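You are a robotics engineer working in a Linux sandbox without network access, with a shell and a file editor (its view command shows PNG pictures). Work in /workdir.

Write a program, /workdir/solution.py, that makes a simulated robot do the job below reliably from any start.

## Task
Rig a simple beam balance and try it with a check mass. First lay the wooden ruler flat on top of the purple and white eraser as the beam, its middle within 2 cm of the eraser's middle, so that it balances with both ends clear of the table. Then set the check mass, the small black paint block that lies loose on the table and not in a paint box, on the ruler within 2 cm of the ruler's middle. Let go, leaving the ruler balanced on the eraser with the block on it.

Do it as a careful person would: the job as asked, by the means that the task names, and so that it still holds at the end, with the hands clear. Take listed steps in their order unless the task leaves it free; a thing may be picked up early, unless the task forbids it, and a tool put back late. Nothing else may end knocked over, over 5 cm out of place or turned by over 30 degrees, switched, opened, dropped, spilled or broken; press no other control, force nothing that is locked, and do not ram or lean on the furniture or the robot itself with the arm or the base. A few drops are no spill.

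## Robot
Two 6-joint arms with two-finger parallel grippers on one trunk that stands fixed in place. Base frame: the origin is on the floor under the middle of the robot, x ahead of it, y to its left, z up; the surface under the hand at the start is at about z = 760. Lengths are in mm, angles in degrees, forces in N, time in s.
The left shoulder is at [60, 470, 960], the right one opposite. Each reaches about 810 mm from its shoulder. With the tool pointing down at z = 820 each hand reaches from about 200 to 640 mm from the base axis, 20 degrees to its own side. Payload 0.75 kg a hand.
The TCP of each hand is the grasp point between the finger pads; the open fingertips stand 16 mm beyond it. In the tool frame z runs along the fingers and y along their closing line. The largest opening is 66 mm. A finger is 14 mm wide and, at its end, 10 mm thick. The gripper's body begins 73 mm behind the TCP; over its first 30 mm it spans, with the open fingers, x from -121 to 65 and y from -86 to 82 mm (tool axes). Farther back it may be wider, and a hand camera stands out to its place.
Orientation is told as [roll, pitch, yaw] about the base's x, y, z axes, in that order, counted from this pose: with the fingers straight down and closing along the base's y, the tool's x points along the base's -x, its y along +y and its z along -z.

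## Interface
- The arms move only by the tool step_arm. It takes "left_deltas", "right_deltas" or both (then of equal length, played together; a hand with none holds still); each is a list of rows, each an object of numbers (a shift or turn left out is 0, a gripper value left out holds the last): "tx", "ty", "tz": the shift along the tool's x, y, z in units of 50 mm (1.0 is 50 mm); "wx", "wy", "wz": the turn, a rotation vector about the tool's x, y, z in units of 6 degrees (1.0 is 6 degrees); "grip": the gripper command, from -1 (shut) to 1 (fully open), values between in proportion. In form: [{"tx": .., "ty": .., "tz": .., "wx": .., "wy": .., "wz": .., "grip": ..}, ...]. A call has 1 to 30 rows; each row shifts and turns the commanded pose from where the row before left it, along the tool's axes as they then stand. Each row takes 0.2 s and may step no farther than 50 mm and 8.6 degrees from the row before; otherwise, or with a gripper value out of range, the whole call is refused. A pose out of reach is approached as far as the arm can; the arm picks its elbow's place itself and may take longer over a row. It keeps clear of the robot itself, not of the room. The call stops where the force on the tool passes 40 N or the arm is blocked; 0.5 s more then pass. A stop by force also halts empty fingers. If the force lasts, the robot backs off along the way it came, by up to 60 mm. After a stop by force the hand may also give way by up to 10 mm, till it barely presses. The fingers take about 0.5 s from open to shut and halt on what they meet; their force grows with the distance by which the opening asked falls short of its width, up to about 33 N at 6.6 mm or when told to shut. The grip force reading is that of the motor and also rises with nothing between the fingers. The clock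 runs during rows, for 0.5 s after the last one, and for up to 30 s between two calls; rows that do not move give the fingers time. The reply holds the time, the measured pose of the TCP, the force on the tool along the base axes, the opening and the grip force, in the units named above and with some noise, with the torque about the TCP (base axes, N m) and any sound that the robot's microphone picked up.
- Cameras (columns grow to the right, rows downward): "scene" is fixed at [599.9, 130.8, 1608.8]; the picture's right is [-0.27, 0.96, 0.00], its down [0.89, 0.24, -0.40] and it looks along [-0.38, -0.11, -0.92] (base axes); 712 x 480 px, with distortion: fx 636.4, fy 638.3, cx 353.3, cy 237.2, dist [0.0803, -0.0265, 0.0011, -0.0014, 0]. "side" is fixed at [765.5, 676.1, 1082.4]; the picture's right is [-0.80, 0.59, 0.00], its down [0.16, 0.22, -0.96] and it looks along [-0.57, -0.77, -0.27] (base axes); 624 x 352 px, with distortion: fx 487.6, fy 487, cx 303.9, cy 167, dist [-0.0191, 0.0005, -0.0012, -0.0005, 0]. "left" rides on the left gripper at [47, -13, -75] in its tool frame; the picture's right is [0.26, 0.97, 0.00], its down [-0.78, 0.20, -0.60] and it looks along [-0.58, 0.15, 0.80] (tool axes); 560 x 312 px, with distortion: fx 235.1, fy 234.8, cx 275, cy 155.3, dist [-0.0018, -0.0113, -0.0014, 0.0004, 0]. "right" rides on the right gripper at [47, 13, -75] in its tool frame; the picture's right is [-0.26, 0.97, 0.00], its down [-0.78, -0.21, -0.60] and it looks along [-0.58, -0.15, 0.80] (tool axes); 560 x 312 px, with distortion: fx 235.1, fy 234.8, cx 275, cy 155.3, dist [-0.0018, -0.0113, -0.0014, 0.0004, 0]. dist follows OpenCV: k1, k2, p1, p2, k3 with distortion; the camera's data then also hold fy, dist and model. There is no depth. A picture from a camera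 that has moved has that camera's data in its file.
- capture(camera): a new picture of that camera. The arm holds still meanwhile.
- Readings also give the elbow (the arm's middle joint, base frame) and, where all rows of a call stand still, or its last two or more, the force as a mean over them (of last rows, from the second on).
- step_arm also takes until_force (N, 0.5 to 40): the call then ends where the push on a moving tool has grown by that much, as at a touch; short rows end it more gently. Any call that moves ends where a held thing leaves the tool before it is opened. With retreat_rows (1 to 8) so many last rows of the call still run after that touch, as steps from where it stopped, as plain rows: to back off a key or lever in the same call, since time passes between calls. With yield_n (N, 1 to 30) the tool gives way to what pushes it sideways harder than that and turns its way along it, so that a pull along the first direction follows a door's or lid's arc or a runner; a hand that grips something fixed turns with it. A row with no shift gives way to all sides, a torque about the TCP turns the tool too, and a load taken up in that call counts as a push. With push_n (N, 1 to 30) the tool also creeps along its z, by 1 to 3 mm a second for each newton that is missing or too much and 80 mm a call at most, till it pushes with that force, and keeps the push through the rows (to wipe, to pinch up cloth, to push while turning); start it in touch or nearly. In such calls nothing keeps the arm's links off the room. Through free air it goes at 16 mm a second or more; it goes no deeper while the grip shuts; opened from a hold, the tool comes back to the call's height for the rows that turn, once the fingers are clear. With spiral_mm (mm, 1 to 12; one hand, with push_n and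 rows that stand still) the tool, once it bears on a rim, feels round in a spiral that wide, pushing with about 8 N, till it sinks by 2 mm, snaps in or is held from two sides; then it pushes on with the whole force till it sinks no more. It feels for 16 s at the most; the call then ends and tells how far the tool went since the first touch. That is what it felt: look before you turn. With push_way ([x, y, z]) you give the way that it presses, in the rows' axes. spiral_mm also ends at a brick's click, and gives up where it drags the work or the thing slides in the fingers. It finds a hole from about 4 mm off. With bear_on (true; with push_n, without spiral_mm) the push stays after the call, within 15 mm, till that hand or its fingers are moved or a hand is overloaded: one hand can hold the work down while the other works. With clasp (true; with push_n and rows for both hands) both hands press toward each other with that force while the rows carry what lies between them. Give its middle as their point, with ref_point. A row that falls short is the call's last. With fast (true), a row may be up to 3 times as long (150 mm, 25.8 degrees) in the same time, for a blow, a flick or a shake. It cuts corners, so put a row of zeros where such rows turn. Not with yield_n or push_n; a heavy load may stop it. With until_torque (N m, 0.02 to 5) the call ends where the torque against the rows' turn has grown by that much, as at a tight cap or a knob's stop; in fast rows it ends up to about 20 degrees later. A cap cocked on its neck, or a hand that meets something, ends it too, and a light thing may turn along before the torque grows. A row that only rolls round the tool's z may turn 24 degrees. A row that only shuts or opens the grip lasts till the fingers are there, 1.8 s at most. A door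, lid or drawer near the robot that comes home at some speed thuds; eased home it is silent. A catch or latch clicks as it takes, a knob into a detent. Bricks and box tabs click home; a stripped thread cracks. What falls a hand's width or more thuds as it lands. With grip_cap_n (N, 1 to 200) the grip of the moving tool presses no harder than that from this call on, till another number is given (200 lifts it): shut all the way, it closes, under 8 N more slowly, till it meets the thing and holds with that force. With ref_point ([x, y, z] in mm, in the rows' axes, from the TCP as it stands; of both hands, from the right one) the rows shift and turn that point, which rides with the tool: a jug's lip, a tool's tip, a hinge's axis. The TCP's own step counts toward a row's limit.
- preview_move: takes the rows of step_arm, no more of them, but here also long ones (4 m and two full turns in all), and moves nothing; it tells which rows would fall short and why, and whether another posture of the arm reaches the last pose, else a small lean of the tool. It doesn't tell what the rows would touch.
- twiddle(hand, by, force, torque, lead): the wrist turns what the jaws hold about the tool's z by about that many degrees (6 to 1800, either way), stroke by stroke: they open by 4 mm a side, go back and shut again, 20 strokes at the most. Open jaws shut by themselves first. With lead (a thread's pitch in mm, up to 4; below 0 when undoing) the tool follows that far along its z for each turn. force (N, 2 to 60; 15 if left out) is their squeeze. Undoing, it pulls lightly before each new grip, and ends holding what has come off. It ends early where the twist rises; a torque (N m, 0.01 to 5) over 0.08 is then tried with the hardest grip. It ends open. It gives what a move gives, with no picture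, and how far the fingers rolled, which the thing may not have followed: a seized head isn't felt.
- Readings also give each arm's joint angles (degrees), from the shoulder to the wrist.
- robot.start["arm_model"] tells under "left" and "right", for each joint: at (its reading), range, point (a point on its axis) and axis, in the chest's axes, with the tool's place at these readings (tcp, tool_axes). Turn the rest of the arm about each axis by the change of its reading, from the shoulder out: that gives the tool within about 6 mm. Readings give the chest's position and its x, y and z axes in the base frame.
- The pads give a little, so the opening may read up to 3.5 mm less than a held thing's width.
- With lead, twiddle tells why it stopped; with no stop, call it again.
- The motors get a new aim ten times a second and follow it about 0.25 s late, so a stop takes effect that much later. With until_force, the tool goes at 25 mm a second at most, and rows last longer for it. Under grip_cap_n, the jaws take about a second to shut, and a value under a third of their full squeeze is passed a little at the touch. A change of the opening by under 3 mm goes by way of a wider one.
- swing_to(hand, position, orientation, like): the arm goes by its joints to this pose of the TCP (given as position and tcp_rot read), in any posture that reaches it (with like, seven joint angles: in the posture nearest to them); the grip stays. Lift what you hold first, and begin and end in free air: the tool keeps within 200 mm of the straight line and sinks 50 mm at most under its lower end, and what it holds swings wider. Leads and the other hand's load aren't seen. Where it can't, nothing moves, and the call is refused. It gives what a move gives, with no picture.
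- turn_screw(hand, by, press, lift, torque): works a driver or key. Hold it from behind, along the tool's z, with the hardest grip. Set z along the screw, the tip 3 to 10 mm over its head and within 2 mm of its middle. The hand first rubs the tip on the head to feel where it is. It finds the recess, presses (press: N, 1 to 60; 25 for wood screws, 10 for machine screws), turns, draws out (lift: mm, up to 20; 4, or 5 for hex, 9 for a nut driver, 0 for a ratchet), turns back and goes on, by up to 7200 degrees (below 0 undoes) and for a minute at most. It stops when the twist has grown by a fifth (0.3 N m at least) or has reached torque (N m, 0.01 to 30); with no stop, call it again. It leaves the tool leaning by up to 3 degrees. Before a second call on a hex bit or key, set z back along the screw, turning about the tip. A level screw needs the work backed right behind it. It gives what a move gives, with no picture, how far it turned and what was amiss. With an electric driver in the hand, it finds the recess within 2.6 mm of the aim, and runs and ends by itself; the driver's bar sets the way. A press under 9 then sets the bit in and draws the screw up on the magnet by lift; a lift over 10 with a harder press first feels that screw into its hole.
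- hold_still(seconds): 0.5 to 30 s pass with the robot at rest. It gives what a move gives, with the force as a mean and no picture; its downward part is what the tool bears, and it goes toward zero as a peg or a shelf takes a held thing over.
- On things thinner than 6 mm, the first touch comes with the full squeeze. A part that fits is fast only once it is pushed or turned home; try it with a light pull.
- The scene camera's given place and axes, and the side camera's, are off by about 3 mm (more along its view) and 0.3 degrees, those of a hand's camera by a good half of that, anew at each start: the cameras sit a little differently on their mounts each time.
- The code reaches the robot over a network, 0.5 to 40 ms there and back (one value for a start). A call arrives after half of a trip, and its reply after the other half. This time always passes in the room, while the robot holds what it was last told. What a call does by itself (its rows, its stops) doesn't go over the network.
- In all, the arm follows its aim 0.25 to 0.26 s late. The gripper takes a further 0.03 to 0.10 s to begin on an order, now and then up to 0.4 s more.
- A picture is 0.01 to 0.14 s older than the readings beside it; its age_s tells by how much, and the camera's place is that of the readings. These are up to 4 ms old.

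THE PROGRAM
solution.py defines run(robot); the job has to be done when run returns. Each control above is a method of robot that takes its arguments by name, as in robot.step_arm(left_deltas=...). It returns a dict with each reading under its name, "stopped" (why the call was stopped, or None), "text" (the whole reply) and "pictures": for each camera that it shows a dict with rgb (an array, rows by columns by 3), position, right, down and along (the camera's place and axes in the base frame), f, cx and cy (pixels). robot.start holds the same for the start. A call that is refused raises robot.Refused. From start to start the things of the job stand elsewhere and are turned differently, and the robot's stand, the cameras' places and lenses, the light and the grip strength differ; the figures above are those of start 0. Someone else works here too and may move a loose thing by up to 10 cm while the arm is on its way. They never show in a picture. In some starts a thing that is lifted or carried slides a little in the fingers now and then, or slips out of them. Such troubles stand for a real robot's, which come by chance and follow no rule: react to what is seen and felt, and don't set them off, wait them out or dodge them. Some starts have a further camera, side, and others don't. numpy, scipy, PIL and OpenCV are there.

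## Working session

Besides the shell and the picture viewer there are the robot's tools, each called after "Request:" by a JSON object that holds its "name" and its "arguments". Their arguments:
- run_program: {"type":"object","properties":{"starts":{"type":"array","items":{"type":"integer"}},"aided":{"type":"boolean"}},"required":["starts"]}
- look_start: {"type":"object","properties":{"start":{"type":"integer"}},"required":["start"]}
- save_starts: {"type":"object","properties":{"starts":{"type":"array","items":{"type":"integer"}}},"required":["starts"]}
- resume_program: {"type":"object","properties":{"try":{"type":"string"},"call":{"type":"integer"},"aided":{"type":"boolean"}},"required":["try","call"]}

Start 0 reads:
time_s: 0.0
left_position: [363.9, 206.8, 1038.4]
left_tcp_rot: [0.3, 0.4, 0.0]
left_ft_force: [0.0, -0.5, 0.2]
left_torque: [0.02, 0.0, -0.04]
left_finger_gap: 66.2
left_finger_force: 0.2
left_joint angles: [40.9, 8.6, 0.0, 83.2, 0.0, 88.7, 40.8]
left_elbow: [137.3, 401.2, 1246.7]
right_position: [283.0, -61.1, 922.0]
right_tcp_rot: [-0.6, 0.3, 0.1]
right_ft_force: [-1.1, -0.7, 0.0]
right_torque: [-0.03, 0.0, -0.02]
right_finger_gap: 66.2
right_finger_force: 0.0
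right_joint angles: [61.4, 25.0, 0.0, 81.5, 0.0, 74.2, 61.3]
right_elbow: [147.1, -311.3, 1206.7]
chest position: [0.0, -0.1, 959.9]
chest axes: [[1.0, -0.0002, 0.0], [0.0002, 1.0, 0.0], [0.0, 0.0, 1.0]]
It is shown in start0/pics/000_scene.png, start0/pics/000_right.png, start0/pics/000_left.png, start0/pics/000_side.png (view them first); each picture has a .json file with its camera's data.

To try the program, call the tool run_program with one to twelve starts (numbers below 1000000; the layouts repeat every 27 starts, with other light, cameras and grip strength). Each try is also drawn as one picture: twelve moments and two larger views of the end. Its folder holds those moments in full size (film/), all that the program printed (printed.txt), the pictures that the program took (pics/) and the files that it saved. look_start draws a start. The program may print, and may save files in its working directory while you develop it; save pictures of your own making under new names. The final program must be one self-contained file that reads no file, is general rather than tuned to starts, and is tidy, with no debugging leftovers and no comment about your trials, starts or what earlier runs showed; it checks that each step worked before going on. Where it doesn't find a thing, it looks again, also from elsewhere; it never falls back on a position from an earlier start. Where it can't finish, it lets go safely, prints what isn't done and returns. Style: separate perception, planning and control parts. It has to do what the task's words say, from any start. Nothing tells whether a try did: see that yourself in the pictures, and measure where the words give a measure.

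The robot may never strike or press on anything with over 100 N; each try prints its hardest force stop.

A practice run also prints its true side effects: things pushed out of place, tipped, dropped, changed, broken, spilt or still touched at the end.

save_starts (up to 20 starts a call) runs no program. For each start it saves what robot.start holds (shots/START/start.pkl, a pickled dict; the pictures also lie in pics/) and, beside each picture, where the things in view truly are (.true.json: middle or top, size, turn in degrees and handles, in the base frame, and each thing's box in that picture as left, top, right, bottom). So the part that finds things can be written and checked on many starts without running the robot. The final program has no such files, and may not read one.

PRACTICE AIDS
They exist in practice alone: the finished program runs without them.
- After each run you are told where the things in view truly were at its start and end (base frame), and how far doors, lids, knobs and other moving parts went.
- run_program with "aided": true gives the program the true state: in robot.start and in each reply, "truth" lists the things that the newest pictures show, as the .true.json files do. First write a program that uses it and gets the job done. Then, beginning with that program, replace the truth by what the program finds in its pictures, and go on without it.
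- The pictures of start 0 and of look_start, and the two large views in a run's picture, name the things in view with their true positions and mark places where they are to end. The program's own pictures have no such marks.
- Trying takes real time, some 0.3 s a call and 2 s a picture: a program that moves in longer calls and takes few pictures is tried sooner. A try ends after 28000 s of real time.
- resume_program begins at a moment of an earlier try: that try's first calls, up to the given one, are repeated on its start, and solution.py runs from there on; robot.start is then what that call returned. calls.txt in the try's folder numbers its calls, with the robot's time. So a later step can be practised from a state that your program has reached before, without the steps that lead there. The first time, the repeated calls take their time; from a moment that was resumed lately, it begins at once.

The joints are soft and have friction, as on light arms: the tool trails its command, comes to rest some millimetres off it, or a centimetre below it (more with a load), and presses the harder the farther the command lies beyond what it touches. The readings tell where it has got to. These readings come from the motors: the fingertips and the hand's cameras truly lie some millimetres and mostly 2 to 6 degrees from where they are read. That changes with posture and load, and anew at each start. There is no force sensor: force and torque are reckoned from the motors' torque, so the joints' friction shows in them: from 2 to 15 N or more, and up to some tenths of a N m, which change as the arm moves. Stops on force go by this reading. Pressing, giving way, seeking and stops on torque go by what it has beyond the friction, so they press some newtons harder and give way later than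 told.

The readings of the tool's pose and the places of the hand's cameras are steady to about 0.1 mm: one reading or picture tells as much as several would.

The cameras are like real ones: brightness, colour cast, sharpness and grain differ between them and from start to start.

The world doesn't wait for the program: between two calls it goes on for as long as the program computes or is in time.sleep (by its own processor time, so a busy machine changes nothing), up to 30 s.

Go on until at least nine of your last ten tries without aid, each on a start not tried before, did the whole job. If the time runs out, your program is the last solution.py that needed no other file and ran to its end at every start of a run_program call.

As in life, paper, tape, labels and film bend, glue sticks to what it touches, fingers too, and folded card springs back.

```bash
cd /workdir; ls -laR . | head -50; cat start0/pics/*.json; nproc; python3 -c "import cv2, scipy, numpy; print(cv2.__version__, scipy.__version__, numpy.__version__)"
```

```text
.:
total 16
drwxr-xr-x  4 agent agent 4096 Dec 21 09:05 .
drwxr-xr-x 22 root  root  4096 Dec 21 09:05 ..
drwxr-xr-x  2 agent agent 4096 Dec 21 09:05 pics
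drwxr-xr-x  3 agent agent 4096 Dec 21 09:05 start0

./pics:
total 8
drwxr-xr-x 2 agent agent 4096 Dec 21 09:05 .
drwxr-xr-x 4 agent agent 4096 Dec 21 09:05 ..

./start0:
total 12
drwxr-xr-x 3 agent agent 4096 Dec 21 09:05 .
drwxr-xr-x 4 agent agent 4096 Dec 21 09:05 ..
drwxr-xr-x 2 agent agent 4096 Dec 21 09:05 pics

./start0/pics:
total 1180
drwxr-xr-x 2 agent agent   4096 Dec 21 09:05 .
drwxr-xr-x 3 agent agent   4096 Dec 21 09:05 ..
-rw-r--r-- 1 agent agent    274 Jan  1  1970 000_left.json
-rw-r--r-- 1 agent agent 228564 Jan  1  1970 000_left.png
-rw-r--r-- 1 agent agent    277 Jan  1  1970 000_right.json
-rw-r--r-- 1 agent agent 218096 Jan  1  1970 000_right.png
-rw-r--r-- 1 agent agent    275 Jan  1  1970 000_scene.json
-rw-r--r-- 1 agent agent 439117 Jan  1  1970 000_scene.png
-rw-r--r-- 1 agent agent    276 Jan  1  1970 000_side.json
-rw-r--r-- 1 agent agent 287813 Jan  1  1970 000_side.png
{"position": [317.7, 194.8, 1113.8], "right": [-0.255, 0.967, 0.0071], "down": [0.7799, 0.2013, 0.5927], "along": [0.5717, 0.1566, -0.8054], "f": 235.1, "cx": 275.0, "cy": 155.3, "fy": 234.8, "dist": [-0.0018, -0.0113, -0.0014, 0.0004, 0], "model": "radial", "age_s": 0.107}{"position": [235.5, -48.1, 998.1], "right": [0.2552, 0.9668, -0.0125], "down": [0.7792, -0.1981, 0.5946], "along": [0.5724, -0.1615, -0.8039], "f": 235.1, "cx": 275.0, "cy": 155.3, "fy": 234.8, "dist": [-0.0018, -0.0113, -0.0014, 0.0004, 0], "model": "radial", "age_s": 0.099}{"position": [599.9, 130.8, 1608.8], "right": [-0.2666, 0.9638, 0.0], "down": [0.8851, 0.2449, -0.3958], "along": [-0.3815, -0.1055, -0.9183], "f": 636.4, "cx": 353.3, "cy": 237.2, "fy": 638.3, "dist": [0.0803, -0.0265, 0.0011, -0.0014, 0], "model": "radial", "age_s": 0.091}{"position": [765.5, 676.1, 1082.4], "right": [-0.8048, 0.5935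, 0.0], "down": [0.1624, 0.2203, -0.9618], "along": [-0.5709, -0.7741, -0.2737], "f": 487.6, "cx": 303.9, "cy": 167.0, "fy": 487.0, "dist": [-0.0191, 0.0005, -0.0012, -0.0005, 0], "model": "radial", "age_s": 0.115}2
4.12.0 1.16.1 2.3.5
```

View /workdir/start0/pics/000_scene.png

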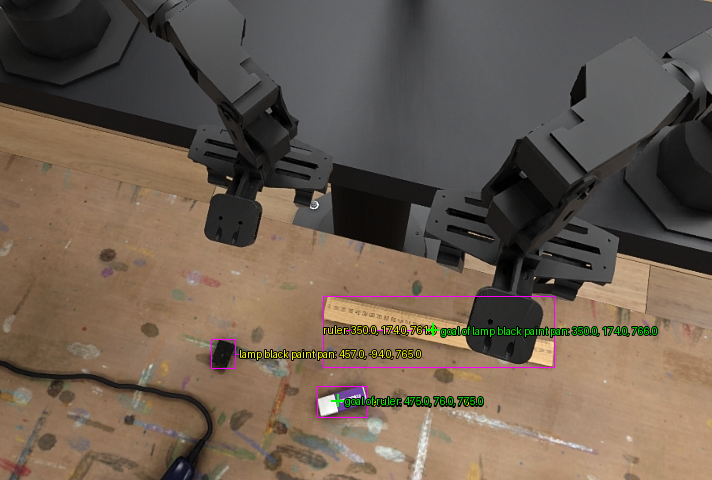

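View /workdir/start0/pics/000_right.png

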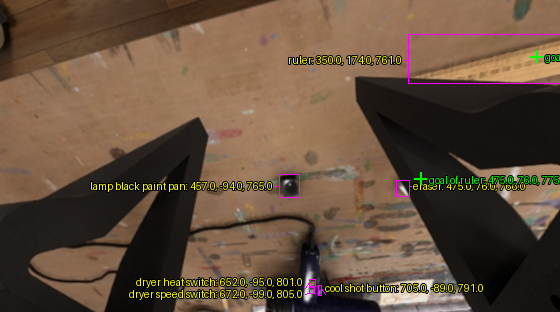

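View /workdir/start0/pics/000_left.png

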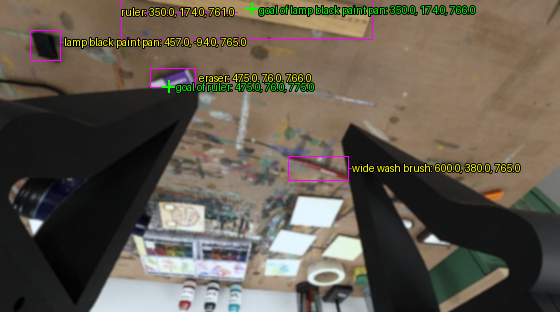

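View /workdir/start0/pics/000_side.png

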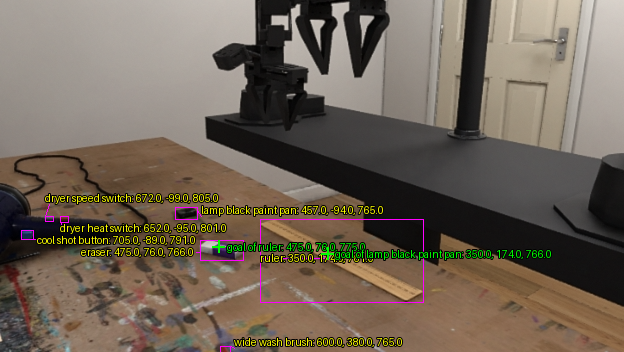

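Request:
{"name": "save_starts", "arguments": {"starts": [0,1,2,3,4,5,6,7,8,9,10,11,12,13,14,15,16,17,18,19]}}

```text
shots/0: start.pkl, pics/000_scene.true.json, pics/000_right.true.json, pics/000_left.true.json, pics/000_side.true.json
shots/1: start.pkl, pics/000_scene.true.json, pics/000_right.true.json, pics/000_left.true.json, pics/000_side.true.json
shots/2: start.pkl, pics/000_scene.true.json, pics/000_right.true.json, pics/000_left.true.json, pics/000_side.true.json
shots/3: start.pkl, pics/000_scene.true.json, pics/000_right.true.json, pics/000_left.true.json, pics/000_side.true.json
shots/4: start.pkl, pics/000_scene.true.json, pics/000_right.true.json, pics/000_left.true.json, pics/000_side.true.json
shots/5: start.pkl, pics/000_scene.true.json, pics/000_right.true.json, pics/000_left.true.json, pics/000_side.true.json
shots/6: start.pkl, pics/000_scene.true.json, pics/000_right.true.json, pics/000_left.true.json, pics/000_side.true.json
shots/7: start.pkl, pics/000_scene.true.json, pics/000_right.true.json, pics/000_left.true.json, pics/000_side.true.json
shots/8: start.pkl, pics/000_scene.true.json, pics/000_right.true.json, pics/000_left.true.json, pics/000_side.true.json
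shots/9: start.pkl, pics/000_scene.true.json, pics/000_right.true.json, pics/000_left.true.json, pics/000_side.true.json
shots/10: start.pkl, pics/000_scene.true.json, pics/000_right.true.json, pics/000_left.true.json, pics/000_side.true.json
shots/11: start.pkl, pics/000_scene.true.json, pics/000_right.true.json, pics/000_left.true.json, pics/000_side.true.json
shots/12: start.pkl, pics/000_scene.true.json, pics/000_right.true.json, pics/000_left.true.json, pics/000_side.true.json
shots/13: start.pkl, pics/000_scene.true.json, pics/000_right.true.json, pics/000_left.true.json, pics/000_side.true.json
shots/14: start.pkl, pics/000_scene.true.json, pics/000_right.true.json, pics/000_left.true.json, pics/000_side.true.json
shots/15: start.pkl, pics/000_scene.true.json, pics/000_right.true.json, pics/000_left.true.json, pics/000_side.true.json
shots/16: start.pkl, pics/000_scene.true.json, pics/000_right.true.json, pics/000_left.true.json, pics/000_side.true.json
shots/17: start.pkl, pics/000_scene.true.json, pics/000_right.true.json, pics/000_left.true.json, pics/000_side.true.json
shots/18: start.pkl, pics/000_scene.true.json, pics/000_right.true.json, pics/000_left.true.json, pics/000_side.true.json
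shots/19: start.pkl, pics/000_scene.true.json, pics/000_right.true.json, pics/000_left.true.json, pics/000_side.true.json
```

Request:
{"name": "save_starts", "arguments": {"starts": [20,21,22,23,24,25,26,27,28,29,30,31,32,33,34,35,36,37,38,39]}}

```text
shots/20: start.pkl, pics/000_scene.true.json, pics/000_right.true.json, pics/000_left.true.json, pics/000_side.true.json
shots/21: start.pkl, pics/000_scene.true.json, pics/000_right.true.json, pics/000_left.true.json, pics/000_side.true.json
shots/22: start.pkl, pics/000_scene.true.json, pics/000_right.true.json, pics/000_left.true.json, pics/000_side.true.json
shots/23: start.pkl, pics/000_scene.true.json, pics/000_right.true.json, pics/000_left.true.json, pics/000_side.true.json
shots/24: start.pkl, pics/000_scene.true.json, pics/000_right.true.json, pics/000_left.true.json, pics/000_side.true.json
shots/25: start.pkl, pics/000_scene.true.json, pics/000_right.true.json, pics/000_left.true.json, pics/000_side.true.json
shots/26: start.pkl, pics/000_scene.true.json, pics/000_right.true.json, pics/000_left.true.json, pics/000_side.true.json
shots/27: start.pkl, pics/000_scene.true.json, pics/000_right.true.json, pics/000_left.true.json, pics/000_side.true.json
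shots/28: start.pkl, pics/000_scene.true.json, pics/000_right.true.json, pics/000_left.true.json, pics/000_side.true.json
shots/29: start.pkl, pics/000_scene.true.json, pics/000_right.true.json, pics/000_left.true.json, pics/000_side.true.json
shots/30: start.pkl, pics/000_scene.true.json, pics/000_right.true.json, pics/000_left.true.json, pics/000_side.true.json
shots/31: start.pkl, pics/000_scene.true.json, pics/000_right.true.json, pics/000_left.true.json, pics/000_side.true.json
shots/32: start.pkl, pics/000_scene.true.json, pics/000_right.true.json, pics/000_left.true.json, pics/000_side.true.json
shots/33: start.pkl, pics/000_scene.true.json, pics/000_right.true.json, pics/000_left.true.json, pics/000_side.true.json
shots/34: start.pkl, pics/000_scene.true.json, pics/000_right.true.json, pics/000_left.true.json, pics/000_side.true.json
shots/35: start.pkl, pics/000_scene.true.json, pics/000_right.true.json, pics/000_left.true.json, pics/000_side.true.json
shots/36: start.pkl, pics/000_scene.true.json, pics/000_right.true.json, pics/000_left.true.json, pics/000_side.true.json
shots/37: start.pkl, pics/000_scene.true.json, pics/000_right.true.json, pics/000_left.true.json, pics/000_side.true.json
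shots/38: start.pkl, pics/000_scene.true.json, pics/000_right.true.json, pics/000_left.true.json, pics/000_side.true.json
shots/39: start.pkl, pics/000_scene.true.json, pics/000_right.true.json, pics/000_left.true.json, pics/000_side.true.json
```

```bash
cd /workdir; cat shots/0/pics/000_scene.true.json; echo; cat shots/0/pics/000_left.true.json; echo; python3 -c "
import pickle
s=pickle.load(open('shots/0/start.pkl','rb'))
for k,v in s.items():
    if k=='pictures':
        for c,p in v.items(): print(c,{a:(b.shape if a=='rgb' else b) for a,b in p.items()})
    else: print(k,':',v)
"
```

```text
{"time_s": 0.0, "things": [{"name": "ruler", "centre": [350.0, 174.0, 761.0], "size": [312.0, 34.0, 3.0], "yaw": 93.0, "tilt": 0, "foot_top_z": [760.0, 763.0], "box": [323, 296, 554, 367]}, {"name": "eraser", "centre": [475.0, 76.0, 766.0], "size": [62.0, 22.0, 12.0], "yaw": -59.0, "tilt": 0, "foot_top_z": [760.0, 772.0], "box": [317, 386, 367, 417]}, {"name": "lamp black paint pan", "centre": [457.0, -94.0, 765.0], "size": [21.0, 32.0, 10.0], "yaw": -91.0, "tilt": 0, "foot_top_z": [760.0, 770.0], "box": [211, 339, 235, 368]}, {"name": "dryer heat switch", "centre": [652.0, -95.0, 801.0], "handles": [[652.0, -94.0, 802.0]], "moves": "slides", "axis": [0.96, -0.21, 0.19], "now": 16.0, "shut_open": [0.0, 16.0]}, {"name": "wide wash brush", "centre": [600.0, 380.0, 765.0], "size": [200.0, 12.0, 11.0], "yaw": 78.0, "tilt": 0, "foot_top_z": [760.0, 771.0]}, {"name": "dryer speed switch", "centre": [672.0, -99.0, 805.0], "handles": [[672.0, -99.0, 806.0]], "moves": "slides", "axis": [0.96, -0.21, 0.19], "now": -0.0, "shut_open": [0.0, 16.0]}, {"name": "cool shot button", "centre": [705.0, -89.0, 791.0], "moves": "slides", "axis": [-0.23, -0.97, 0.09], "now": -0.0, "shut_open": [0.0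, 4.0]}]}
{"time_s": 0.0, "things": [{"name": "ruler", "centre": [350.0, 174.0, 761.0], "size": [312.0, 34.0, 3.0], "yaw": 93.0, "tilt": 0, "foot_top_z": [760.0, 763.0], "box": [121, -13, 372, 39]}, {"name": "eraser", "centre": [475.0, 76.0, 766.0], "size": [62.0, 22.0, 12.0], "yaw": -59.0, "tilt": 0, "foot_top_z": [760.0, 772.0], "box": [150, 68, 195, 87]}, {"name": "lamp black paint pan", "centre": [457.0, -94.0, 765.0], "size": [21.0, 32.0, 10.0], "yaw": -91.0, "tilt": 0, "foot_top_z": [760.0, 770.0], "box": [30, 30, 60, 60]}, {"name": "dryer heat switch", "centre": [652.0, -95.0, 801.0], "handles": [[652.0, -94.0, 802.0]], "moves": "slides", "axis": [0.96, -0.21, 0.19], "now": 16.0, "shut_open": [0.0, 16.0]}, {"name": "wide wash brush", "centre": [600.0, 380.0, 765.0], "size": [200.0, 12.0, 11.0], "yaw": 78.0, "tilt": 0, "foot_top_z": [760.0, 771.0], "box": [288, 156, 348, 180]}, {"name": "dryer speed switch", "centre": [672.0, -99.0, 805.0], "handles": [[672.0, -99.0, 806.0]], "moves": "slides", "axis": [0.96, -0.21, 0.19], "now": -0.0, "shut_open": [0.0, 16.0]}, {"name": "cool shot button", "centre": [705.0, -89.0, 791.0], "moves": "slides", "axis": [-0.23, -0.97, 0.09], "now": -0.0, "shut_open": [0.0, 4.0]}]}
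stopped : None
text : time_s: 0.0
left_position: [363.9, 206.8, 1038.4]
left_tcp_rot: [0.3, 0.4, 0.0]
left_ft_force: [0.0, -0.5, 0.2]
left_torque: [0.02, 0.0, -0.04]
left_finger_gap: 66.2
left_finger_force: 0.2
left_joint angles: [40.9, 8.6, 0.0, 83.2, 0.0, 88.7, 40.8]
left_elbow: [137.3, 401.2, 1246.7]
right_position: [283.0, -61.1, 922.0]
right_tcp_rot: [-0.6, 0.3, 0.1]
right_ft_force: [-1.1, -0.7, 0.0]
right_torque: [-0.03, 0.0, -0.02]
right_finger_gap: 66.2
right_finger_force: 0.0
right_joint angles: [61.4, 25.0, 0.0, 81.5, 0.0, 74.2, 61.3]
right_elbow: [147.1, -311.3, 1206.7]
chest position: [0.0, -0.1, 959.9]
chest axes: [[1.0, -0.0002, 0.0], [0.0002, 1.0, 0.0], [0.0, 0.0, 1.0]]
time_s : 0.0
left_position : [363.9, 206.8, 1038.4]
left_tcp_rot : [0.3, 0.4, 0.0]
left_ft_force : [0.0, -0.5, 0.2]
left_torque : [0.02, 0.0, -0.04]
left_finger_gap : 66.2
left_finger_force : 0.2
left_joint angles : [40.9, 8.6, 0.0, 83.2, 0.0, 88.7, 40.8]
left_elbow : [137.3, 401.2, 1246.7]
right_position : [283.0, -61.1, 922.0]
right_tcp_rot : [-0.6, 0.3, 0.1]
right_ft_force : [-1.1, -0.7, 0.0]
right_torque : [-0.03, 0.0, -0.02]
right_finger_gap : 66.2
right_finger_force : 0.0
right_joint angles : [61.4, 25.0, 0.0, 81.5, 0.0, 74.2, 61.3]
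right_elbow : [147.1, -311.3, 1206.7]
chest position : [0.0, -0.1, 959.9]
chest axes : [[1.0, -0.0002, 0.0], [0.0002, 1.0, 0.0], [0.0, 0.0, 1.0]]
scene {'position': array([ 599.9,  130.8, 1608.8]), 'right': array([-0.2666,  0.9638,  0.    ]), 'down': array([ 0.8851,  0.2449, -0.3958]), 'along': array([-0.3815, -0.1055, -0.9183]), 'f': 636.4, 'cx': 353.3, 'cy': 237.2, 'fy': 638.3, 'dist': array([ 0.0803, -0.0265,  0.0011, -0.0014,  0.    ]), 'model': 'radial', 'age_s': 0.091, 'rgb': (480, 712, 3)}
right {'position': array([235.5, -48.1, 998.1]), 'right': array([ 0.2552,  0.9668, -0.0125]), 'down': array([ 0.7792, -0.1981,  0.5946]), 'along': array([ 0.5724, -0.1615, -0.8039]), 'f': 235.1, 'cx': 275.0, 'cy': 155.3, 'fy': 234.8, 'dist': array([-0.0018, -0.0113, -0.0014,  0.0004,  0.    ]), 'model': 'radial', 'age_s': 0.099, 'rgb': (312, 560, 3)}
left {'position': array([ 317.7,  194.8, 1113.8]), 'right': array([-0.255 ,  0.967 ,  0.0071]), 'down': array([0.7799, 0.2013, 0.5927]), 'along': array([ 0.5717,  0.1566, -0.8054]), 'f': 235.1, 'cx': 275.0, 'cy': 155.3, 'fy': 234.8, 'dist': array([-0.0018, -0.0113, -0.0014,  0.0004,  0.    ]), 'model': 'radial', 'age_s': 0.107, 'rgb': (312, 560, 3)}
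side {'position': array([ 765.5,  676.1, 1082.4]), 'right': array([-0.8048,  0.5935,  0.    ]), 'down': array([ 0.1624,  0.2203, -0.9618]), 'along': array([-0.5709, -0.7741, -0.2737]), 'f': 487.6, 'cx': 303.9, 'cy': 167.0, 'fy': 487.0, 'dist': array([-0.0191,  0.0005, -0.0012, -0.0005,  0.    ]), 'model': 'radial', 'age_s': 0.115, 'rgb': (352, 624, 3)}
arm_model : {'left': {'at': [40.89, 8.59, 0.01, 83.23, 0.02, 88.71, 40.83], 'range': [[-175.0, 175.0], [-104.0, 70.0], [0.0, 0.0], [2.0, 178.0], [-175.0, 175.0], [-105.0, 126.0], [-175.0, 175.0]], 'point': [[60.0, 470.0, -48.1], [60.0, 470.0, 0.0], [60.0, 470.0, 0.0], [138.4, 402.1, 287.7], [289.5, 271.3, 281.4], [365.1, 205.8, 278.2], [364.3, 206.4, 173.5]], 'axis': [[0.0, 0.0, -1.0], [0.6546, 0.756, 0.0], [0.0, 0.0, 0.0], [0.6546, 0.756, 0.0], [-0.7556, 0.6543, 0.0318], [0.6546, 0.756, -0.0004], [0.0073, -0.0058, 1.0]], 'slides': [False, False, False, False, False, False, False], 'tcp': [363.7, 207.0, 78.5], 'tool_axes': [[-1.0, 0.0002, 0.0065], [0.0002, 1.0, 0.0058], [-0.0065, 0.0058, -1.0]]}, 'right': {'at': [61.41, 24.97, 0.0, 81.54, 0.04, 74.23, 61.28], 'range': [[-175.0, 175.0], [-104.0, 70.0], [0.0, 0.0], [2.0, 178.0], [-175.0, 175.0], [-105.0, 126.0], [-175.0, 175.0]], 'point': [[60.0, -470.0, -48.0], [60.0, -470.0, 0.0], [60.0, -470.0, 0.0], [146.5, -311.4, 246.8], [238.2, -143.0, 190.0], [284.1, -58.8, 161.5], [283.4, -60.0, 56.8]], 'axis': [[0.0, 0.0, 1.0], [-0.878, 0.4786, 0.0], [0.0, 0.0, 0.0], [-0.878, 0.4786, 0.0], [0.4589, 0.8418, -0.2842], [-0.8779, 0.4788, 0.0007], [-0.0068, -0.011, -0.9999]], 'slides': [False, False, False, False, False, False, False], 'tcp': [282.8, -61.0, -38.2], 'tool_axes': [[-1.0, -0.0012, 0.006], [-0.0012, 0.9999, -0.011], [-0.006, -0.011, -0.9999]]}}
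```

```bash
cd /workdir; cat > list.py <<'E'
import pickle, json, sys, numpy as np
for i in range(40):
    s=pickle.load(open(f'shots/{i}/start.pkl','rb'))
    t={x['name']:x for x in json.load(open(f'shots/{i}/pics/000_scene.true.json'))['things']}
    o=f'{i:2d} '
    for n in ('ruler','eraser','lamp black paint pan'):
        if n in t: o+=f"{n[:4]} {t[n]['centre']} {t[n]['size']} {t[n]['yaw']:5.0f} {'' if 'box' in t[n] else 'NOBOX'}| "
        else: o+=n+' MISSING '
    print(o, list(s['pictures']))
    print('     ',s['left_position'],s['left_tcp_rot'],s['right_position'],s['right_tcp_rot'],s['chest position'],s['pictures']['scene']['position'],s['pictures']['scene']['rgb'].shape, [n for n in t if n not in ('ruler','eraser','lamp black paint pan')])
E
python3 list.py
```

```text
 0 rule [350.0, 174.0, 761.0] [312.0, 34.0, 3.0]    93 | eras [475.0, 76.0, 766.0] [62.0, 22.0, 12.0]   -59 | lamp [457.0, -94.0, 765.0] [21.0, 32.0, 10.0]   -91 |  ['scene', 'right', 'left', 'side']
      [363.9, 206.8, 1038.4] [0.3, 0.4, 0.0] [283.0, -61.1, 922.0] [-0.6, 0.3, 0.1] [0.0, -0.1, 959.9] [ 599.9  130.8 1608.8] (480, 712, 3) ['dryer heat switch', 'wide wash brush', 'dryer speed switch', 'cool shot button']
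 1 rule [363.0, -85.0, 761.0] [312.0, 34.0, 3.0]   174 | eras [431.0, 17.0, 766.0] [62.0, 22.0, 12.0]   -17 | lamp [490.0, -192.0, 765.0] [21.0, 32.0, 10.0]   116 |  ['scene', 'right', 'left', 'side']
      [350.8, 46.4, 1019.7] [0.7, 0.5, -0.1] [487.3, -345.5, 961.2] [-0.3, 0.7, 0.1] [-0.2, -0.0, 960.1] [ 249.8 -310.3 1611.8] (480, 712, 3) ['dryer heat switch', 'dryer speed switch', 'dryer filter lid', 'cool shot button', 'hair dryer', 'dryer cord', 'stiff bristle brush', 'flat brush', 'wide wash brush', 'detail brush', 'round brush']
 2 rule [377.0, 104.0, 761.0] [312.0, 34.0, 3.0]  -102 | eras [478.0, 99.0, 766.0] [62.0, 22.0, 12.0]   176 | lamp [433.0, -121.0, 765.0] [21.0, 32.0, 10.0]  -101 |  ['scene', 'right', 'left', 'side']
      [369.8, 196.1, 1014.1] [0.4, 0.5, 0.0] [280.4, -73.1, 1049.4] [-0.6, 0.3, 0.0] [0.0, -0.2, 960.1] [ 260.5   91.3 1638.8] (480, 712, 3) ['wide wash brush']
 3 rule [309.0, 41.0, 761.0] [312.0, 34.0, 3.0]    73 | eras [438.0, 16.0, 766.0] [62.0, 22.0, 12.0]     1 | lamp [490.0, -72.0, 765.0] [21.0, 32.0, 10.0]    20 |  ['scene', 'right', 'left', 'side']
      [317.8, 156.6, 1027.0] [0.6, 0.5, -0.1] [332.2, -122.8, 982.7] [-0.5, 0.3, 0.0] [0.1, -0.0, 959.9] [  52.1  100.8 1620.3] (480, 712, 3) ['dryer heat switch', 'dryer speed switch', 'cool shot button', 'wide wash brush', 'dryer filter lid']
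 4 rule [359.0, 145.0, 761.0] [312.0, 34.0, 3.0]   109 | eras [467.0, 38.0, 766.0] [62.0, 22.0, 12.0]  -138 | lamp [367.0, -218.0, 765.0] [21.0, 32.0, 10.0]   -22 |  ['scene', 'right', 'left', 'side']
      [390.8, 148.2, 963.8] [0.4, 0.5, -0.1] [326.1, -137.0, 1014.9] [-0.6, 0.4, 0.1] [-0.1, -0.2, 960.2] [  52.4 -100.1 1632. ] (480, 712, 3) ['wide wash brush', 'dryer heat switch']
 5 rule [321.0, 130.0, 761.0] [312.0, 34.0, 3.0]    85 | eras [466.0, 97.0, 766.0] [62.0, 22.0, 12.0]    39 | lamp [332.0, -111.0, 765.0] [21.0, 32.0, 10.0]   127 |  ['scene', 'right', 'left', 'side']
      [371.3, 193.7, 999.9] [0.5, 0.4, -0.1] [333.8, -118.2, 999.0] [-0.7, 0.5, 0.0] [-0.1, -0.1, 959.9] [ 187.9   73.2 1667.6] (480, 712, 3) ['wide wash brush', 'dryer heat switch', 'pencil', 'dryer speed switch', 'white painting panel', 'pen', 'cool shot button']
 6 rule [262.0, -2.0, 761.0] [312.0, 34.0, 3.0]    81 | eras [358.0, -22.0, 766.0] [62.0, 22.0, 12.0]   121 | lamp [334.0, -153.0, 765.0] [21.0, 32.0, 10.0]   -32 |  ['scene', 'right', 'left', 'side']
      [413.3, 58.4, 944.9] [0.7, 0.6, -0.2] [346.4, -233.4, 1032.0] [-0.4, 0.6, 0.0] [0.1, -0.1, 960.1] [   2.8   92.7 1585.7] (480, 712, 3) ['dryer heat switch', 'dryer speed switch', 'cool shot button', 'wide wash brush', 'hair dryer', 'dryer filter lid', 'brain painting', 'flat brush', 'white painting panel']
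 7 rule [396.0, 188.0, 761.0] [312.0, 34.0, 3.0]   -95 | eras [479.0, 88.0, 766.0] [62.0, 22.0, 12.0]  -139 | lamp [341.0, -158.0, 765.0] [21.0, 32.0, 10.0]  -169 |  ['scene', 'right', 'left', 'side']
      [401.3, 240.5, 1035.6] [0.4, 0.6, 0.0] [328.7, -131.3, 987.5] [-0.5, 0.5, 0.1] [-0.2, 0.1, 960.1] [  51.3   85.2 1675.7] (480, 712, 3) ['wide wash brush', 'dryer heat switch', 'dryer speed switch']
 8 rule [369.0, 129.0, 761.0] [312.0, 34.0, 3.0]   -80 | eras [468.0, 63.0, 766.0] [62.0, 22.0, 12.0]   104 | lamp [506.0, -49.0, 765.0] [21.0, 32.0, 10.0]    59 |  ['scene', 'right', 'left', 'side']
      [374.7, 245.0, 983.5] [0.3, 0.5, 0.0] [329.8, -129.6, 1047.5] [-0.5, 0.3, 0.0] [0.1, 0.0, 959.9] [ 141.1   -1.7 1626.7] (480, 712, 3) ['wide wash brush']
 9 rule [327.0, 118.0, 761.0] [312.0, 34.0, 3.0]   -78 | eras [385.0, -113.0, 766.0] [62.0, 22.0, 12.0]   121 | lamp [336.0, -180.0, 765.0] [21.0, 32.0, 10.0]   -82 |  ['scene', 'right', 'left', 'side']
      [333.8, 117.5, 997.5] [0.6, 0.5, -0.1] [450.0, -289.5, 964.8] [-0.4, 0.6, 0.0] [-0.0, -0.0, 960.1] [ 148.9   10.1 1697. ] (480, 712, 3) ['dryer heat switch', 'dryer speed switch', 'cool shot button', 'dryer filter lid', 'hair dryer', 'wide wash brush', 'flat brush', 'stiff bristle brush', 'dryer cord']
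10 rule [371.0, 189.0, 761.0] [312.0, 34.0, 3.0]   -16 | eras [288.0, 111.0, 766.0] [62.0, 22.0, 12.0]  -179 | lamp [332.0, -171.0, 765.0] [21.0, 32.0, 10.0]   -74 |  ['scene', 'right', 'left', 'side']
      [374.2, 185.6, 944.0] [0.5, 0.5, -0.1] [283.9, -58.1, 990.5] [-0.7, 0.3, 0.0] [0.0, -0.1, 959.9] [ 231.7 -104.7 1669.7] (480, 712, 3) ['wide wash brush', 'white painting panel', 'dryer heat switch', 'dryer speed switch']
11 rule [321.0, -18.0, 761.0] [312.0, 34.0, 3.0]   -87 | eras [385.0, 122.0, 766.0] [62.0, 22.0, 12.0]    46 | lamp [453.0, -50.0, 765.0] [21.0, 32.0, 10.0]   168 |  ['scene', 'right', 'left', 'side']
      [403.4, 226.3, 962.6] [0.4, 0.6, -0.1] [396.9, -128.6, 953.2] [-0.5, 0.5, 0.0] [-0.0, 0.0, 959.9] [   8.9  150.  1565.1] (480, 712, 3) ['dryer heat switch', 'wide wash brush', 'dryer speed switch', 'cool shot button', 'dryer filter lid', 'hair dryer', 'white painting panel', 'pencil', 'flat brush', 'pen']
12 rule [338.0, 61.0, 761.0] [312.0, 34.0, 3.0]    74 | eras [451.0, 146.0, 766.0] [62.0, 22.0, 12.0]   105 | lamp [471.0, -197.0, 765.0] [21.0, 32.0, 10.0]    82 |  ['scene', 'right', 'left', 'side']
      [373.4, 188.5, 1018.2] [0.5, 0.5, -0.1] [332.8, -121.3, 1048.7] [-0.5, 0.4, 0.1] [0.0, -0.1, 960.1] [ 644.6 -284.  1943.3] (480, 712, 3) ['wide wash brush', 'pencil', 'dryer heat switch', 'white painting panel', 'dryer speed switch', 'pen']
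13 rule [367.0, 97.0, 761.0] [312.0, 34.0, 3.0]  -161 | eras [312.0, -34.0, 766.0] [62.0, 22.0, 12.0]   114 | lamp [318.0, -179.0, 765.0] [21.0, 32.0, 10.0]  -133 |  ['scene', 'right', 'left', 'side']
      [341.1, 93.3, 1002.1] [0.6, 0.5, -0.1] [376.0, -182.8, 979.4] [-0.4, 0.5, 0.1] [0.0, 0.1, 960.0] [ 126.1 -166.7 1607.6] (480, 712, 3) ['dryer heat switch', 'dryer speed switch', 'wide wash brush', 'cool shot button', 'dryer filter lid', 'hair dryer']
14 rule [363.0, 183.0, 761.0] [312.0, 34.0, 3.0]    71 | eras [496.0, 67.0, 766.0] [62.0, 22.0, 12.0]   -52 | lamp [399.0, -167.0, 765.0] [21.0, 32.0, 10.0]     9 |  ['scene', 'right', 'left', 'side']
      [432.7, 263.5, 945.3] [0.4, 0.4, -0.1] [326.5, -137.1, 1024.6] [-0.4, 0.2, 0.0] [-0.0, -0.0, 959.9] [ 322.9  178.9 1683.5] (480, 712, 3) ['wide wash brush', 'pencil', 'white painting panel', 'pen', 'dryer heat switch']
15 rule [289.0, 36.0, 761.0] [312.0, 34.0, 3.0]   100 | eras [366.0, 139.0, 766.0] [62.0, 22.0, 12.0]  -123 | lamp [379.0, -94.0, 765.0] [21.0, 32.0, 10.0]   -84 |  ['scene', 'right', 'left', 'side']
      [361.0, 210.6, 1018.1] [0.4, 0.6, 0.0] [334.1, -115.3, 987.1] [-0.6, 0.5, 0.0] [0.1, -0.0, 960.1] [ 131.7   75.4 1633.6] (480, 712, 3) ['wide wash brush', 'dryer heat switch', 'dryer speed switch', 'cool shot button', 'pencil', 'white painting panel']
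16 rule [261.0, -24.0, 761.0] [312.0, 34.0, 3.0]    98 | eras [380.0, -88.0, 766.0] [62.0, 22.0, 12.0]  -169 | lamp [348.0, -138.0, 765.0] [21.0, 32.0, 10.0]     5 |  ['scene', 'right', 'left', 'side']
      [345.1, 78.9, 977.1] [0.6, 0.5, -0.1] [366.5, -314.4, 963.9] [-0.3, 0.5, 0.0] [-0.0, -0.1, 960.0] [ 126.6  -95.1 1632.8] (480, 712, 3) ['dryer heat switch', 'dryer speed switch', 'dryer filter lid', 'wide wash brush', 'cool shot button', 'hair dryer', 'dryer cord', 'stiff bristle brush', 'white painting panel']
17 rule [302.0, 36.0, 761.0] [312.0, 34.0, 3.0]    84 | eras [444.0, -80.0, 766.0] [62.0, 22.0, 12.0]   -85 | lamp [413.0, -193.0, 765.0] [21.0, 32.0, 10.0]  -147 |  ['scene', 'right', 'left', 'side']
      [348.7, 59.7, 979.3] [0.5, 0.3, 0.0] [347.0, -233.8, 1036.9] [-0.4, 0.4, -0.1] [-0.1, 0.1, 959.9] [  31.3    3.8 1626.4] (480, 712, 3) ['dryer heat switch', 'wide wash brush', 'dryer speed switch', 'cool shot button', 'dryer filter lid', 'hair dryer', 'white painting panel']
18 rule [284.0, 61.0, 761.0] [312.0, 34.0, 3.0]   -81 | eras [351.0, 124.0, 766.0] [62.0, 22.0, 12.0]   -87 | lamp [485.0, -118.0, 765.0] [21.0, 32.0, 10.0]   173 |  ['scene', 'right', 'left', 'side']
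      [330.6, 127.1, 1009.1] [0.6, 0.4, -0.1] [340.2, -96.9, 1035.3] [-0.6, 0.4, -0.1] [-0.0, -0.0, 959.9] [ 215.9 -258.8 1997.6] (480, 712, 3) ['dryer heat switch', 'wide wash brush', 'dryer speed switch', 'cool shot button']
19 rule [369.0, 141.0, 761.0] [312.0, 34.0, 3.0]   -84 | eras [440.0, 86.0, 766.0] [62.0, 22.0, 12.0]   -69 | lamp [312.0, -187.0, 765.0] [21.0, 32.0, 10.0]    87 |  ['scene', 'right', 'left', 'side']
      [388.1, 155.1, 970.4] [0.6, 0.6, -0.1] [324.2, -142.1, 1020.5] [-0.6, 0.4, 0.0] [-0.1, 0.2, 960.1] [ -17.   161.5 1636.9] (480, 712, 3) ['wide wash brush', 'dryer heat switch', 'dryer speed switch', 'white painting panel', 'cool shot button', 'dryer filter lid', 'hair dryer', 'brain painting']
20 rule [363.0, 84.0, 761.0] [312.0, 34.0, 3.0]    89 | eras [487.0, 211.0, 766.0] [62.0, 22.0, 12.0]    36 | lamp [464.0, -99.0, 765.0] [21.0, 32.0, 10.0]   -18 |  ['scene', 'right', 'left', 'side']
      [404.1, 254.7, 1043.1] [0.5, 0.6, 0.0] [282.0, -68.6, 1015.2] [-0.7, 0.2, 0.1] [-0.1, 0.1, 960.1] [ 397.1 -162.7 1605.1] (480, 712, 3) ['wide wash brush', 'white painting panel', 'dryer heat switch', 'pencil']
21 rule [362.0, 125.0, 761.0] [312.0, 34.0, 3.0]   -99 | eras [445.0, 162.0, 766.0] [62.0, 22.0, 12.0]    64 | lamp [522.0, -182.0, 765.0] [21.0, 32.0, 10.0]    41 |  ['scene', 'right', 'left', 'side']
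      [392.0, 251.1, 1015.6] [0.4, 0.5, -0.1] [332.4, -122.5, 1036.4] [-0.6, 0.4, 0.1] [-0.0, 0.1, 959.9] [ 232.8   82.5 1711. ] (480, 712, 3) ['wide wash brush', 'dryer heat switch']
22 rule [297.0, 112.0, 761.0] [312.0, 34.0, 3.0]  -106 | eras [431.0, 89.0, 766.0] [62.0, 22.0, 12.0]  -107 | lamp [486.0, -142.0, 765.0] [21.0, 32.0, 10.0]  -149 |  ['scene', 'right', 'left', 'side']
      [325.2, 139.7, 1042.6] [0.6, 0.6, 0.0] [321.6, -149.1, 1040.3] [-0.5, 0.4, 0.1] [0.1, -0.3, 960.1] [ -31.5   68.  1647.2] (480, 712, 3) ['dryer heat switch', 'dryer speed switch', 'wide wash brush']
23 rule [296.0, 37.0, 761.0] [312.0, 34.0, 3.0]   -78 | eras [396.0, 137.0, 766.0] [62.0, 22.0, 12.0]   -30 | lamp [458.0, -173.0, 765.0] [21.0, 32.0, 10.0]    38 |  ['scene', 'right', 'left', 'side']
      [326.9, 135.8, 1008.1] [0.4, 0.4, 0.0] [436.2, -230.1, 963.3] [-0.3, 0.6, 0.1] [0.0, -0.1, 960.0] [  -6.4 -129.6 1620.1] (480, 712, 3) ['dryer heat switch', 'dryer speed switch', 'dryer filter lid', 'cool shot button', 'hair dryer', 'dryer cord', 'wide wash brush', 'stiff bristle brush', 'flat brush']
24 rule [293.0, 87.0, 761.0] [312.0, 34.0, 3.0]   -90 | eras [377.0, 165.0, 766.0] [62.0, 22.0, 12.0]   -30 | lamp [481.0, -78.0, 765.0] [21.0, 32.0, 10.0]  -124 |  ['scene', 'right', 'left', 'side']
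      [360.8, 265.8, 1032.9] [0.5, 0.4, -0.1] [344.9, -78.8, 968.5] [-0.6, 0.4, 0.1] [0.1, -0.1, 960.0] [ 583.4   61.6 1616.8] (480, 712, 3) ['dryer heat switch', 'wide wash brush', 'dryer speed switch', 'cool shot button']
25 rule [326.0, 126.0, 761.0] [312.0, 34.0, 3.0]   -91 | eras [425.0, 126.0, 766.0] [62.0, 22.0, 12.0]    77 | lamp [362.0, -185.0, 765.0] [21.0, 32.0, 10.0]    36 |  ['scene', 'right', 'left', 'side']
      [369.5, 197.0, 1019.7] [0.5, 0.5, 0.0] [386.1, -160.0, 948.1] [-0.4, 0.3, 0.1] [0.0, -0.2, 960.0] [ 128.4   87.9 1658.9] (480, 712, 3) ['dryer heat switch', 'dryer speed switch', 'cool shot button', 'wide wash brush', 'dryer filter lid', 'hair dryer', 'flat brush']
26 rule [366.0, 221.0, 761.0] [312.0, 34.0, 3.0]  -175 | eras [377.0, 95.0, 766.0] [62.0, 22.0, 12.0]   -89 | lamp [350.0, -166.0, 765.0] [21.0, 32.0, 10.0]  -163 |  ['scene', 'right', 'left', 'side']
      [355.6, 220.1, 1051.7] [0.3, 0.5, -0.1] [341.1, -93.1, 983.2] [-0.6, 0.4, 0.0] [0.2, -0.1, 960.1] [ 138.6   76.5 1667.8] (480, 712, 3) ['dryer heat switch', 'dryer speed switch', 'wide wash brush', 'cool shot button']
27 rule [350.0, 174.0, 761.0] [312.0, 34.0, 3.0]    93 | eras [475.0, 76.0, 766.0] [62.0, 22.0, 12.0]   -59 | lamp [457.0, -94.0, 765.0] [21.0, 32.0, 10.0]   -91 |  ['scene', 'right', 'left', 'side']
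      [378.9, 176.8, 987.9] [0.4, 0.4, -0.1] [347.4, -64.9, 996.5] [-0.6, 0.5, 0.1] [-0.1, -0.0, 960.0] [ 272.2 -112.4 1999.3] (480, 712, 3) ['dryer heat switch', 'dryer speed switch', 'wide wash brush', 'cool shot button', 'dryer filter lid', 'hair dryer']
28 rule [363.0, -85.0, 761.0] [312.0, 34.0, 3.0]   174 | eras [431.0, 17.0, 766.0] [62.0, 22.0, 12.0]   -17 | lamp [490.0, -192.0, 765.0] [21.0, 32.0, 10.0]   116 |  ['scene', 'right', 'left', 'side']
      [348.7, 60.2, 987.6] [0.6, 0.3, 0.0] [418.8, -287.0, 958.6] [-0.3, 0.5, 0.2] [0.1, 0.1, 960.0] [ 238.7 -127.6 1617.4] (480, 712, 3) ['dryer heat switch', 'dryer speed switch', 'cool shot button', 'dryer filter lid', 'hair dryer', 'wide wash brush', 'flat brush', 'dryer cord', 'stiff bristle brush']
29 rule [377.0, 104.0, 761.0] [312.0, 34.0, 3.0]  -102 | eras [478.0, 99.0, 766.0] [62.0, 22.0, 12.0]   176 | lamp [433.0, -121.0, 765.0] [21.0, 32.0, 10.0]  -101 |  ['scene', 'right', 'left', 'side']
      [374.6, 185.3, 978.2] [0.4, 0.5, 0.0] [323.7, -142.4, 1001.5] [-0.5, 0.3, 0.0] [0.1, 0.0, 959.9] [ 327.3  -52.2 1983.5] (480, 712, 3) ['wide wash brush', 'dryer heat switch', 'dryer speed switch']
30 rule [309.0, 41.0, 761.0] [312.0, 34.0, 3.0]    73 | eras [438.0, 16.0, 766.0] [62.0, 22.0, 12.0]     1 | lamp [490.0, -72.0, 765.0] [21.0, 32.0, 10.0]    20 |  ['scene', 'right', 'left', 'side']
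      [392.4, 144.9, 946.5] [0.6, 0.6, 0.0] [381.1, -172.0, 961.9] [-0.5, 0.4, 0.1] [-0.0, -0.0, 959.9] [   6.6  104.2 1590. ] (480, 712, 3) ['dryer heat switch', 'dryer speed switch', 'wide wash brush', 'cool shot button', 'dryer filter lid', 'hair dryer', 'white painting panel']
31 rule [359.0, 145.0, 761.0] [312.0, 34.0, 3.0]   109 | eras [467.0, 38.0, 766.0] [62.0, 22.0, 12.0]  -138 | lamp [367.0, -218.0, 765.0] [21.0, 32.0, 10.0]   -22 |  ['scene', 'right', 'left', 'side']
      [337.7, 106.4, 1008.4] [0.5, 0.4, -0.1] [365.3, -203.5, 1019.3] [-0.4, 0.5, 0.0] [-0.0, -0.0, 959.9] [ 523.3  264.  1988.9] (480, 712, 3) ['dryer heat switch', 'dryer speed switch', 'wide wash brush']
32 rule [321.0, 130.0, 761.0] [312.0, 34.0, 3.0]    85 | eras [466.0, 97.0, 766.0] [62.0, 22.0, 12.0]    39 | lamp [332.0, -111.0, 765.0] [21.0, 32.0, 10.0]   127 |  ['scene', 'right', 'left', 'side']
      [344.1, 238.5, 1049.2] [0.4, 0.4, -0.1] [394.7, -137.6, 943.8] [-0.6, 0.5, 0.0] [0.2, 0.1, 960.0] [ 114.3  183.5 1644.7] (480, 712, 3) ['dryer heat switch', 'dryer speed switch', 'cool shot button', 'wide wash brush', 'hair dryer', 'dryer filter lid', 'pencil', 'flat brush']
33 rule [262.0, -2.0, 761.0] [312.0, 34.0, 3.0]    81 | eras [358.0, -22.0, 766.0] [62.0, 22.0, 12.0]   121 | lamp [334.0, -153.0, 765.0] [21.0, 32.0, 10.0]   -32 |  ['scene', 'right', 'left', 'side']
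      [336.4, 109.8, 1029.8] [0.6, 0.4, -0.1] [350.8, -226.8, 1034.8] [-0.3, 0.6, 0.1] [-0.1, -0.1, 960.1] [ 136.7  -98.6 1633. ] (480, 712, 3) ['dryer heat switch', 'dryer speed switch', 'dryer filter lid', 'cool shot button', 'wide wash brush', 'hair dryer']
34 rule [396.0, 188.0, 761.0] [312.0, 34.0, 3.0]   -95 | eras [479.0, 88.0, 766.0] [62.0, 22.0, 12.0]  -139 | lamp [341.0, -158.0, 765.0] [21.0, 32.0, 10.0]  -169 |  ['scene', 'right', 'left', 'side']
      [476.2, 318.9, 974.5] [0.2, 0.7, 0.0] [341.5, -92.2, 979.6] [-0.7, 0.5, 0.1] [-0.1, 0.0, 960.2] [ 187.8  187.3 1700.5] (480, 712, 3) ['wide wash brush', 'white painting panel', 'pencil', 'dryer heat switch', 'pen', 'dryer speed switch', 'marker pen']
35 rule [369.0, 129.0, 761.0] [312.0, 34.0, 3.0]   -80 | eras [468.0, 63.0, 766.0] [62.0, 22.0, 12.0]   104 | lamp [506.0, -49.0, 765.0] [21.0, 32.0, 10.0]    59 |  ['scene', 'right', 'left', 'side']
      [398.5, 228.8, 989.4] [0.3, 0.6, 0.0] [339.2, -98.8, 921.9] [-0.6, 0.4, 0.1] [0.1, 0.2, 959.9] [ 136.1  305.2 1608.2] (480, 712, 3) ['wide wash brush', 'dryer heat switch', 'dryer speed switch', 'cool shot button']
36 rule [327.0, 118.0, 761.0] [312.0, 34.0, 3.0]   -78 | eras [385.0, -113.0, 766.0] [62.0, 22.0, 12.0]   121 | lamp [336.0, -180.0, 765.0] [21.0, 32.0, 10.0]   -82 |  ['scene', 'right', 'left', 'side']
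      [339.6, 99.8, 1035.1] [0.6, 0.5, 0.0] [352.9, -278.2, 1004.5] [-0.3, 0.5, 0.1] [0.1, 0.3, 960.0] [ 105.4  -64.3 1666.6] (480, 712, 3) ['dryer heat switch', 'dryer speed switch', 'wide wash brush', 'cool shot button', 'dryer filter lid', 'hair dryer']
37 rule [371.0, 189.0, 761.0] [312.0, 34.0, 3.0]   -16 | eras [288.0, 111.0, 766.0] [62.0, 22.0, 12.0]  -179 | lamp [332.0, -171.0, 765.0] [21.0, 32.0, 10.0]   -74 |  ['scene', 'right', 'left', 'side']
      [439.1, 307.6, 956.7] [0.3, 0.6, -0.1] [283.2, -60.5, 922.2] [-0.6, 0.3, 0.1] [-0.2, -0.0, 959.9] [ 359.5   -7.1 1697.7] (480, 712, 3) ['wide wash brush', 'pencil', 'white painting panel', 'pen', 'marker pen', 'dryer heat switch', 'dryer speed switch']
38 rule [321.0, -18.0, 761.0] [312.0, 34.0, 3.0]   -87 | eras [385.0, 122.0, 766.0] [62.0, 22.0, 12.0]    46 | lamp [453.0, -50.0, 765.0] [21.0, 32.0, 10.0]   168 |  ['scene', 'right', 'left', 'side']
      [372.2, 190.8, 1011.2] [0.5, 0.6, 0.0] [336.9, -105.7, 987.0] [-0.5, 0.5, 0.0] [-0.0, -0.0, 960.0] [  91.7   62.5 1595.7] (480, 712, 3) ['dryer heat switch', 'wide wash brush', 'dryer speed switch', 'cool shot button', 'dryer filter lid']
39 rule [338.0, 61.0, 761.0] [312.0, 34.0, 3.0]    74 | eras [451.0, 146.0, 766.0] [62.0, 22.0, 12.0]   105 | lamp [471.0, -197.0, 765.0] [21.0, 32.0, 10.0]    82 |  ['scene', 'right', 'left', 'side']
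      [379.4, 176.2, 981.5] [0.6, 0.5, -0.1] [398.0, -127.5, 968.9] [-0.5, 0.4, 0.0] [0.0, -0.0, 959.8] [ 303.1 -380.5 1973.1] (480, 712, 3) ['wide wash brush', 'dryer heat switch', 'dryer speed switch', 'cool shot button', 'pencil', 'hair dryer', 'white painting panel', 'dryer filter lid', 'pen']
```

```bash
cd /workdir; mkdir -p v; cat > mont.py <<'E'
import pickle, sys, numpy as np, cv2
cam=sys.argv[1]; ids=[int(a) for a in sys.argv[3:]]
ims=[]
for i in ids:
    s=pickle.load(open(f'shots/{i}/start.pkl','rb'))
    im=s['pictures'][cam]['rgb'][:,:,::-1].copy()
    im=cv2.resize(im,(660,440)); cv2.putText(im,str(i),(5,25),0,0.9,(0,255,255),2); ims.append(im)
while len(ims)%3: ims.append(ims[0]*0)
cv2.imwrite(sys.argv[2],np.vstack([np.hstack(ims[i:i+3]) for i in range(0,len(ims),3)]))
E
python3 mont.py scene v/m0.png 0 1 2 3 4 5 6 7 8; python3 mont.py scene v/m1.png 9 10 11 12 13 14 15 16 17; python3 mont.py scene v/m2.png 18 19 20 21 22 23 24 25 26
```

```text
(no output)
```

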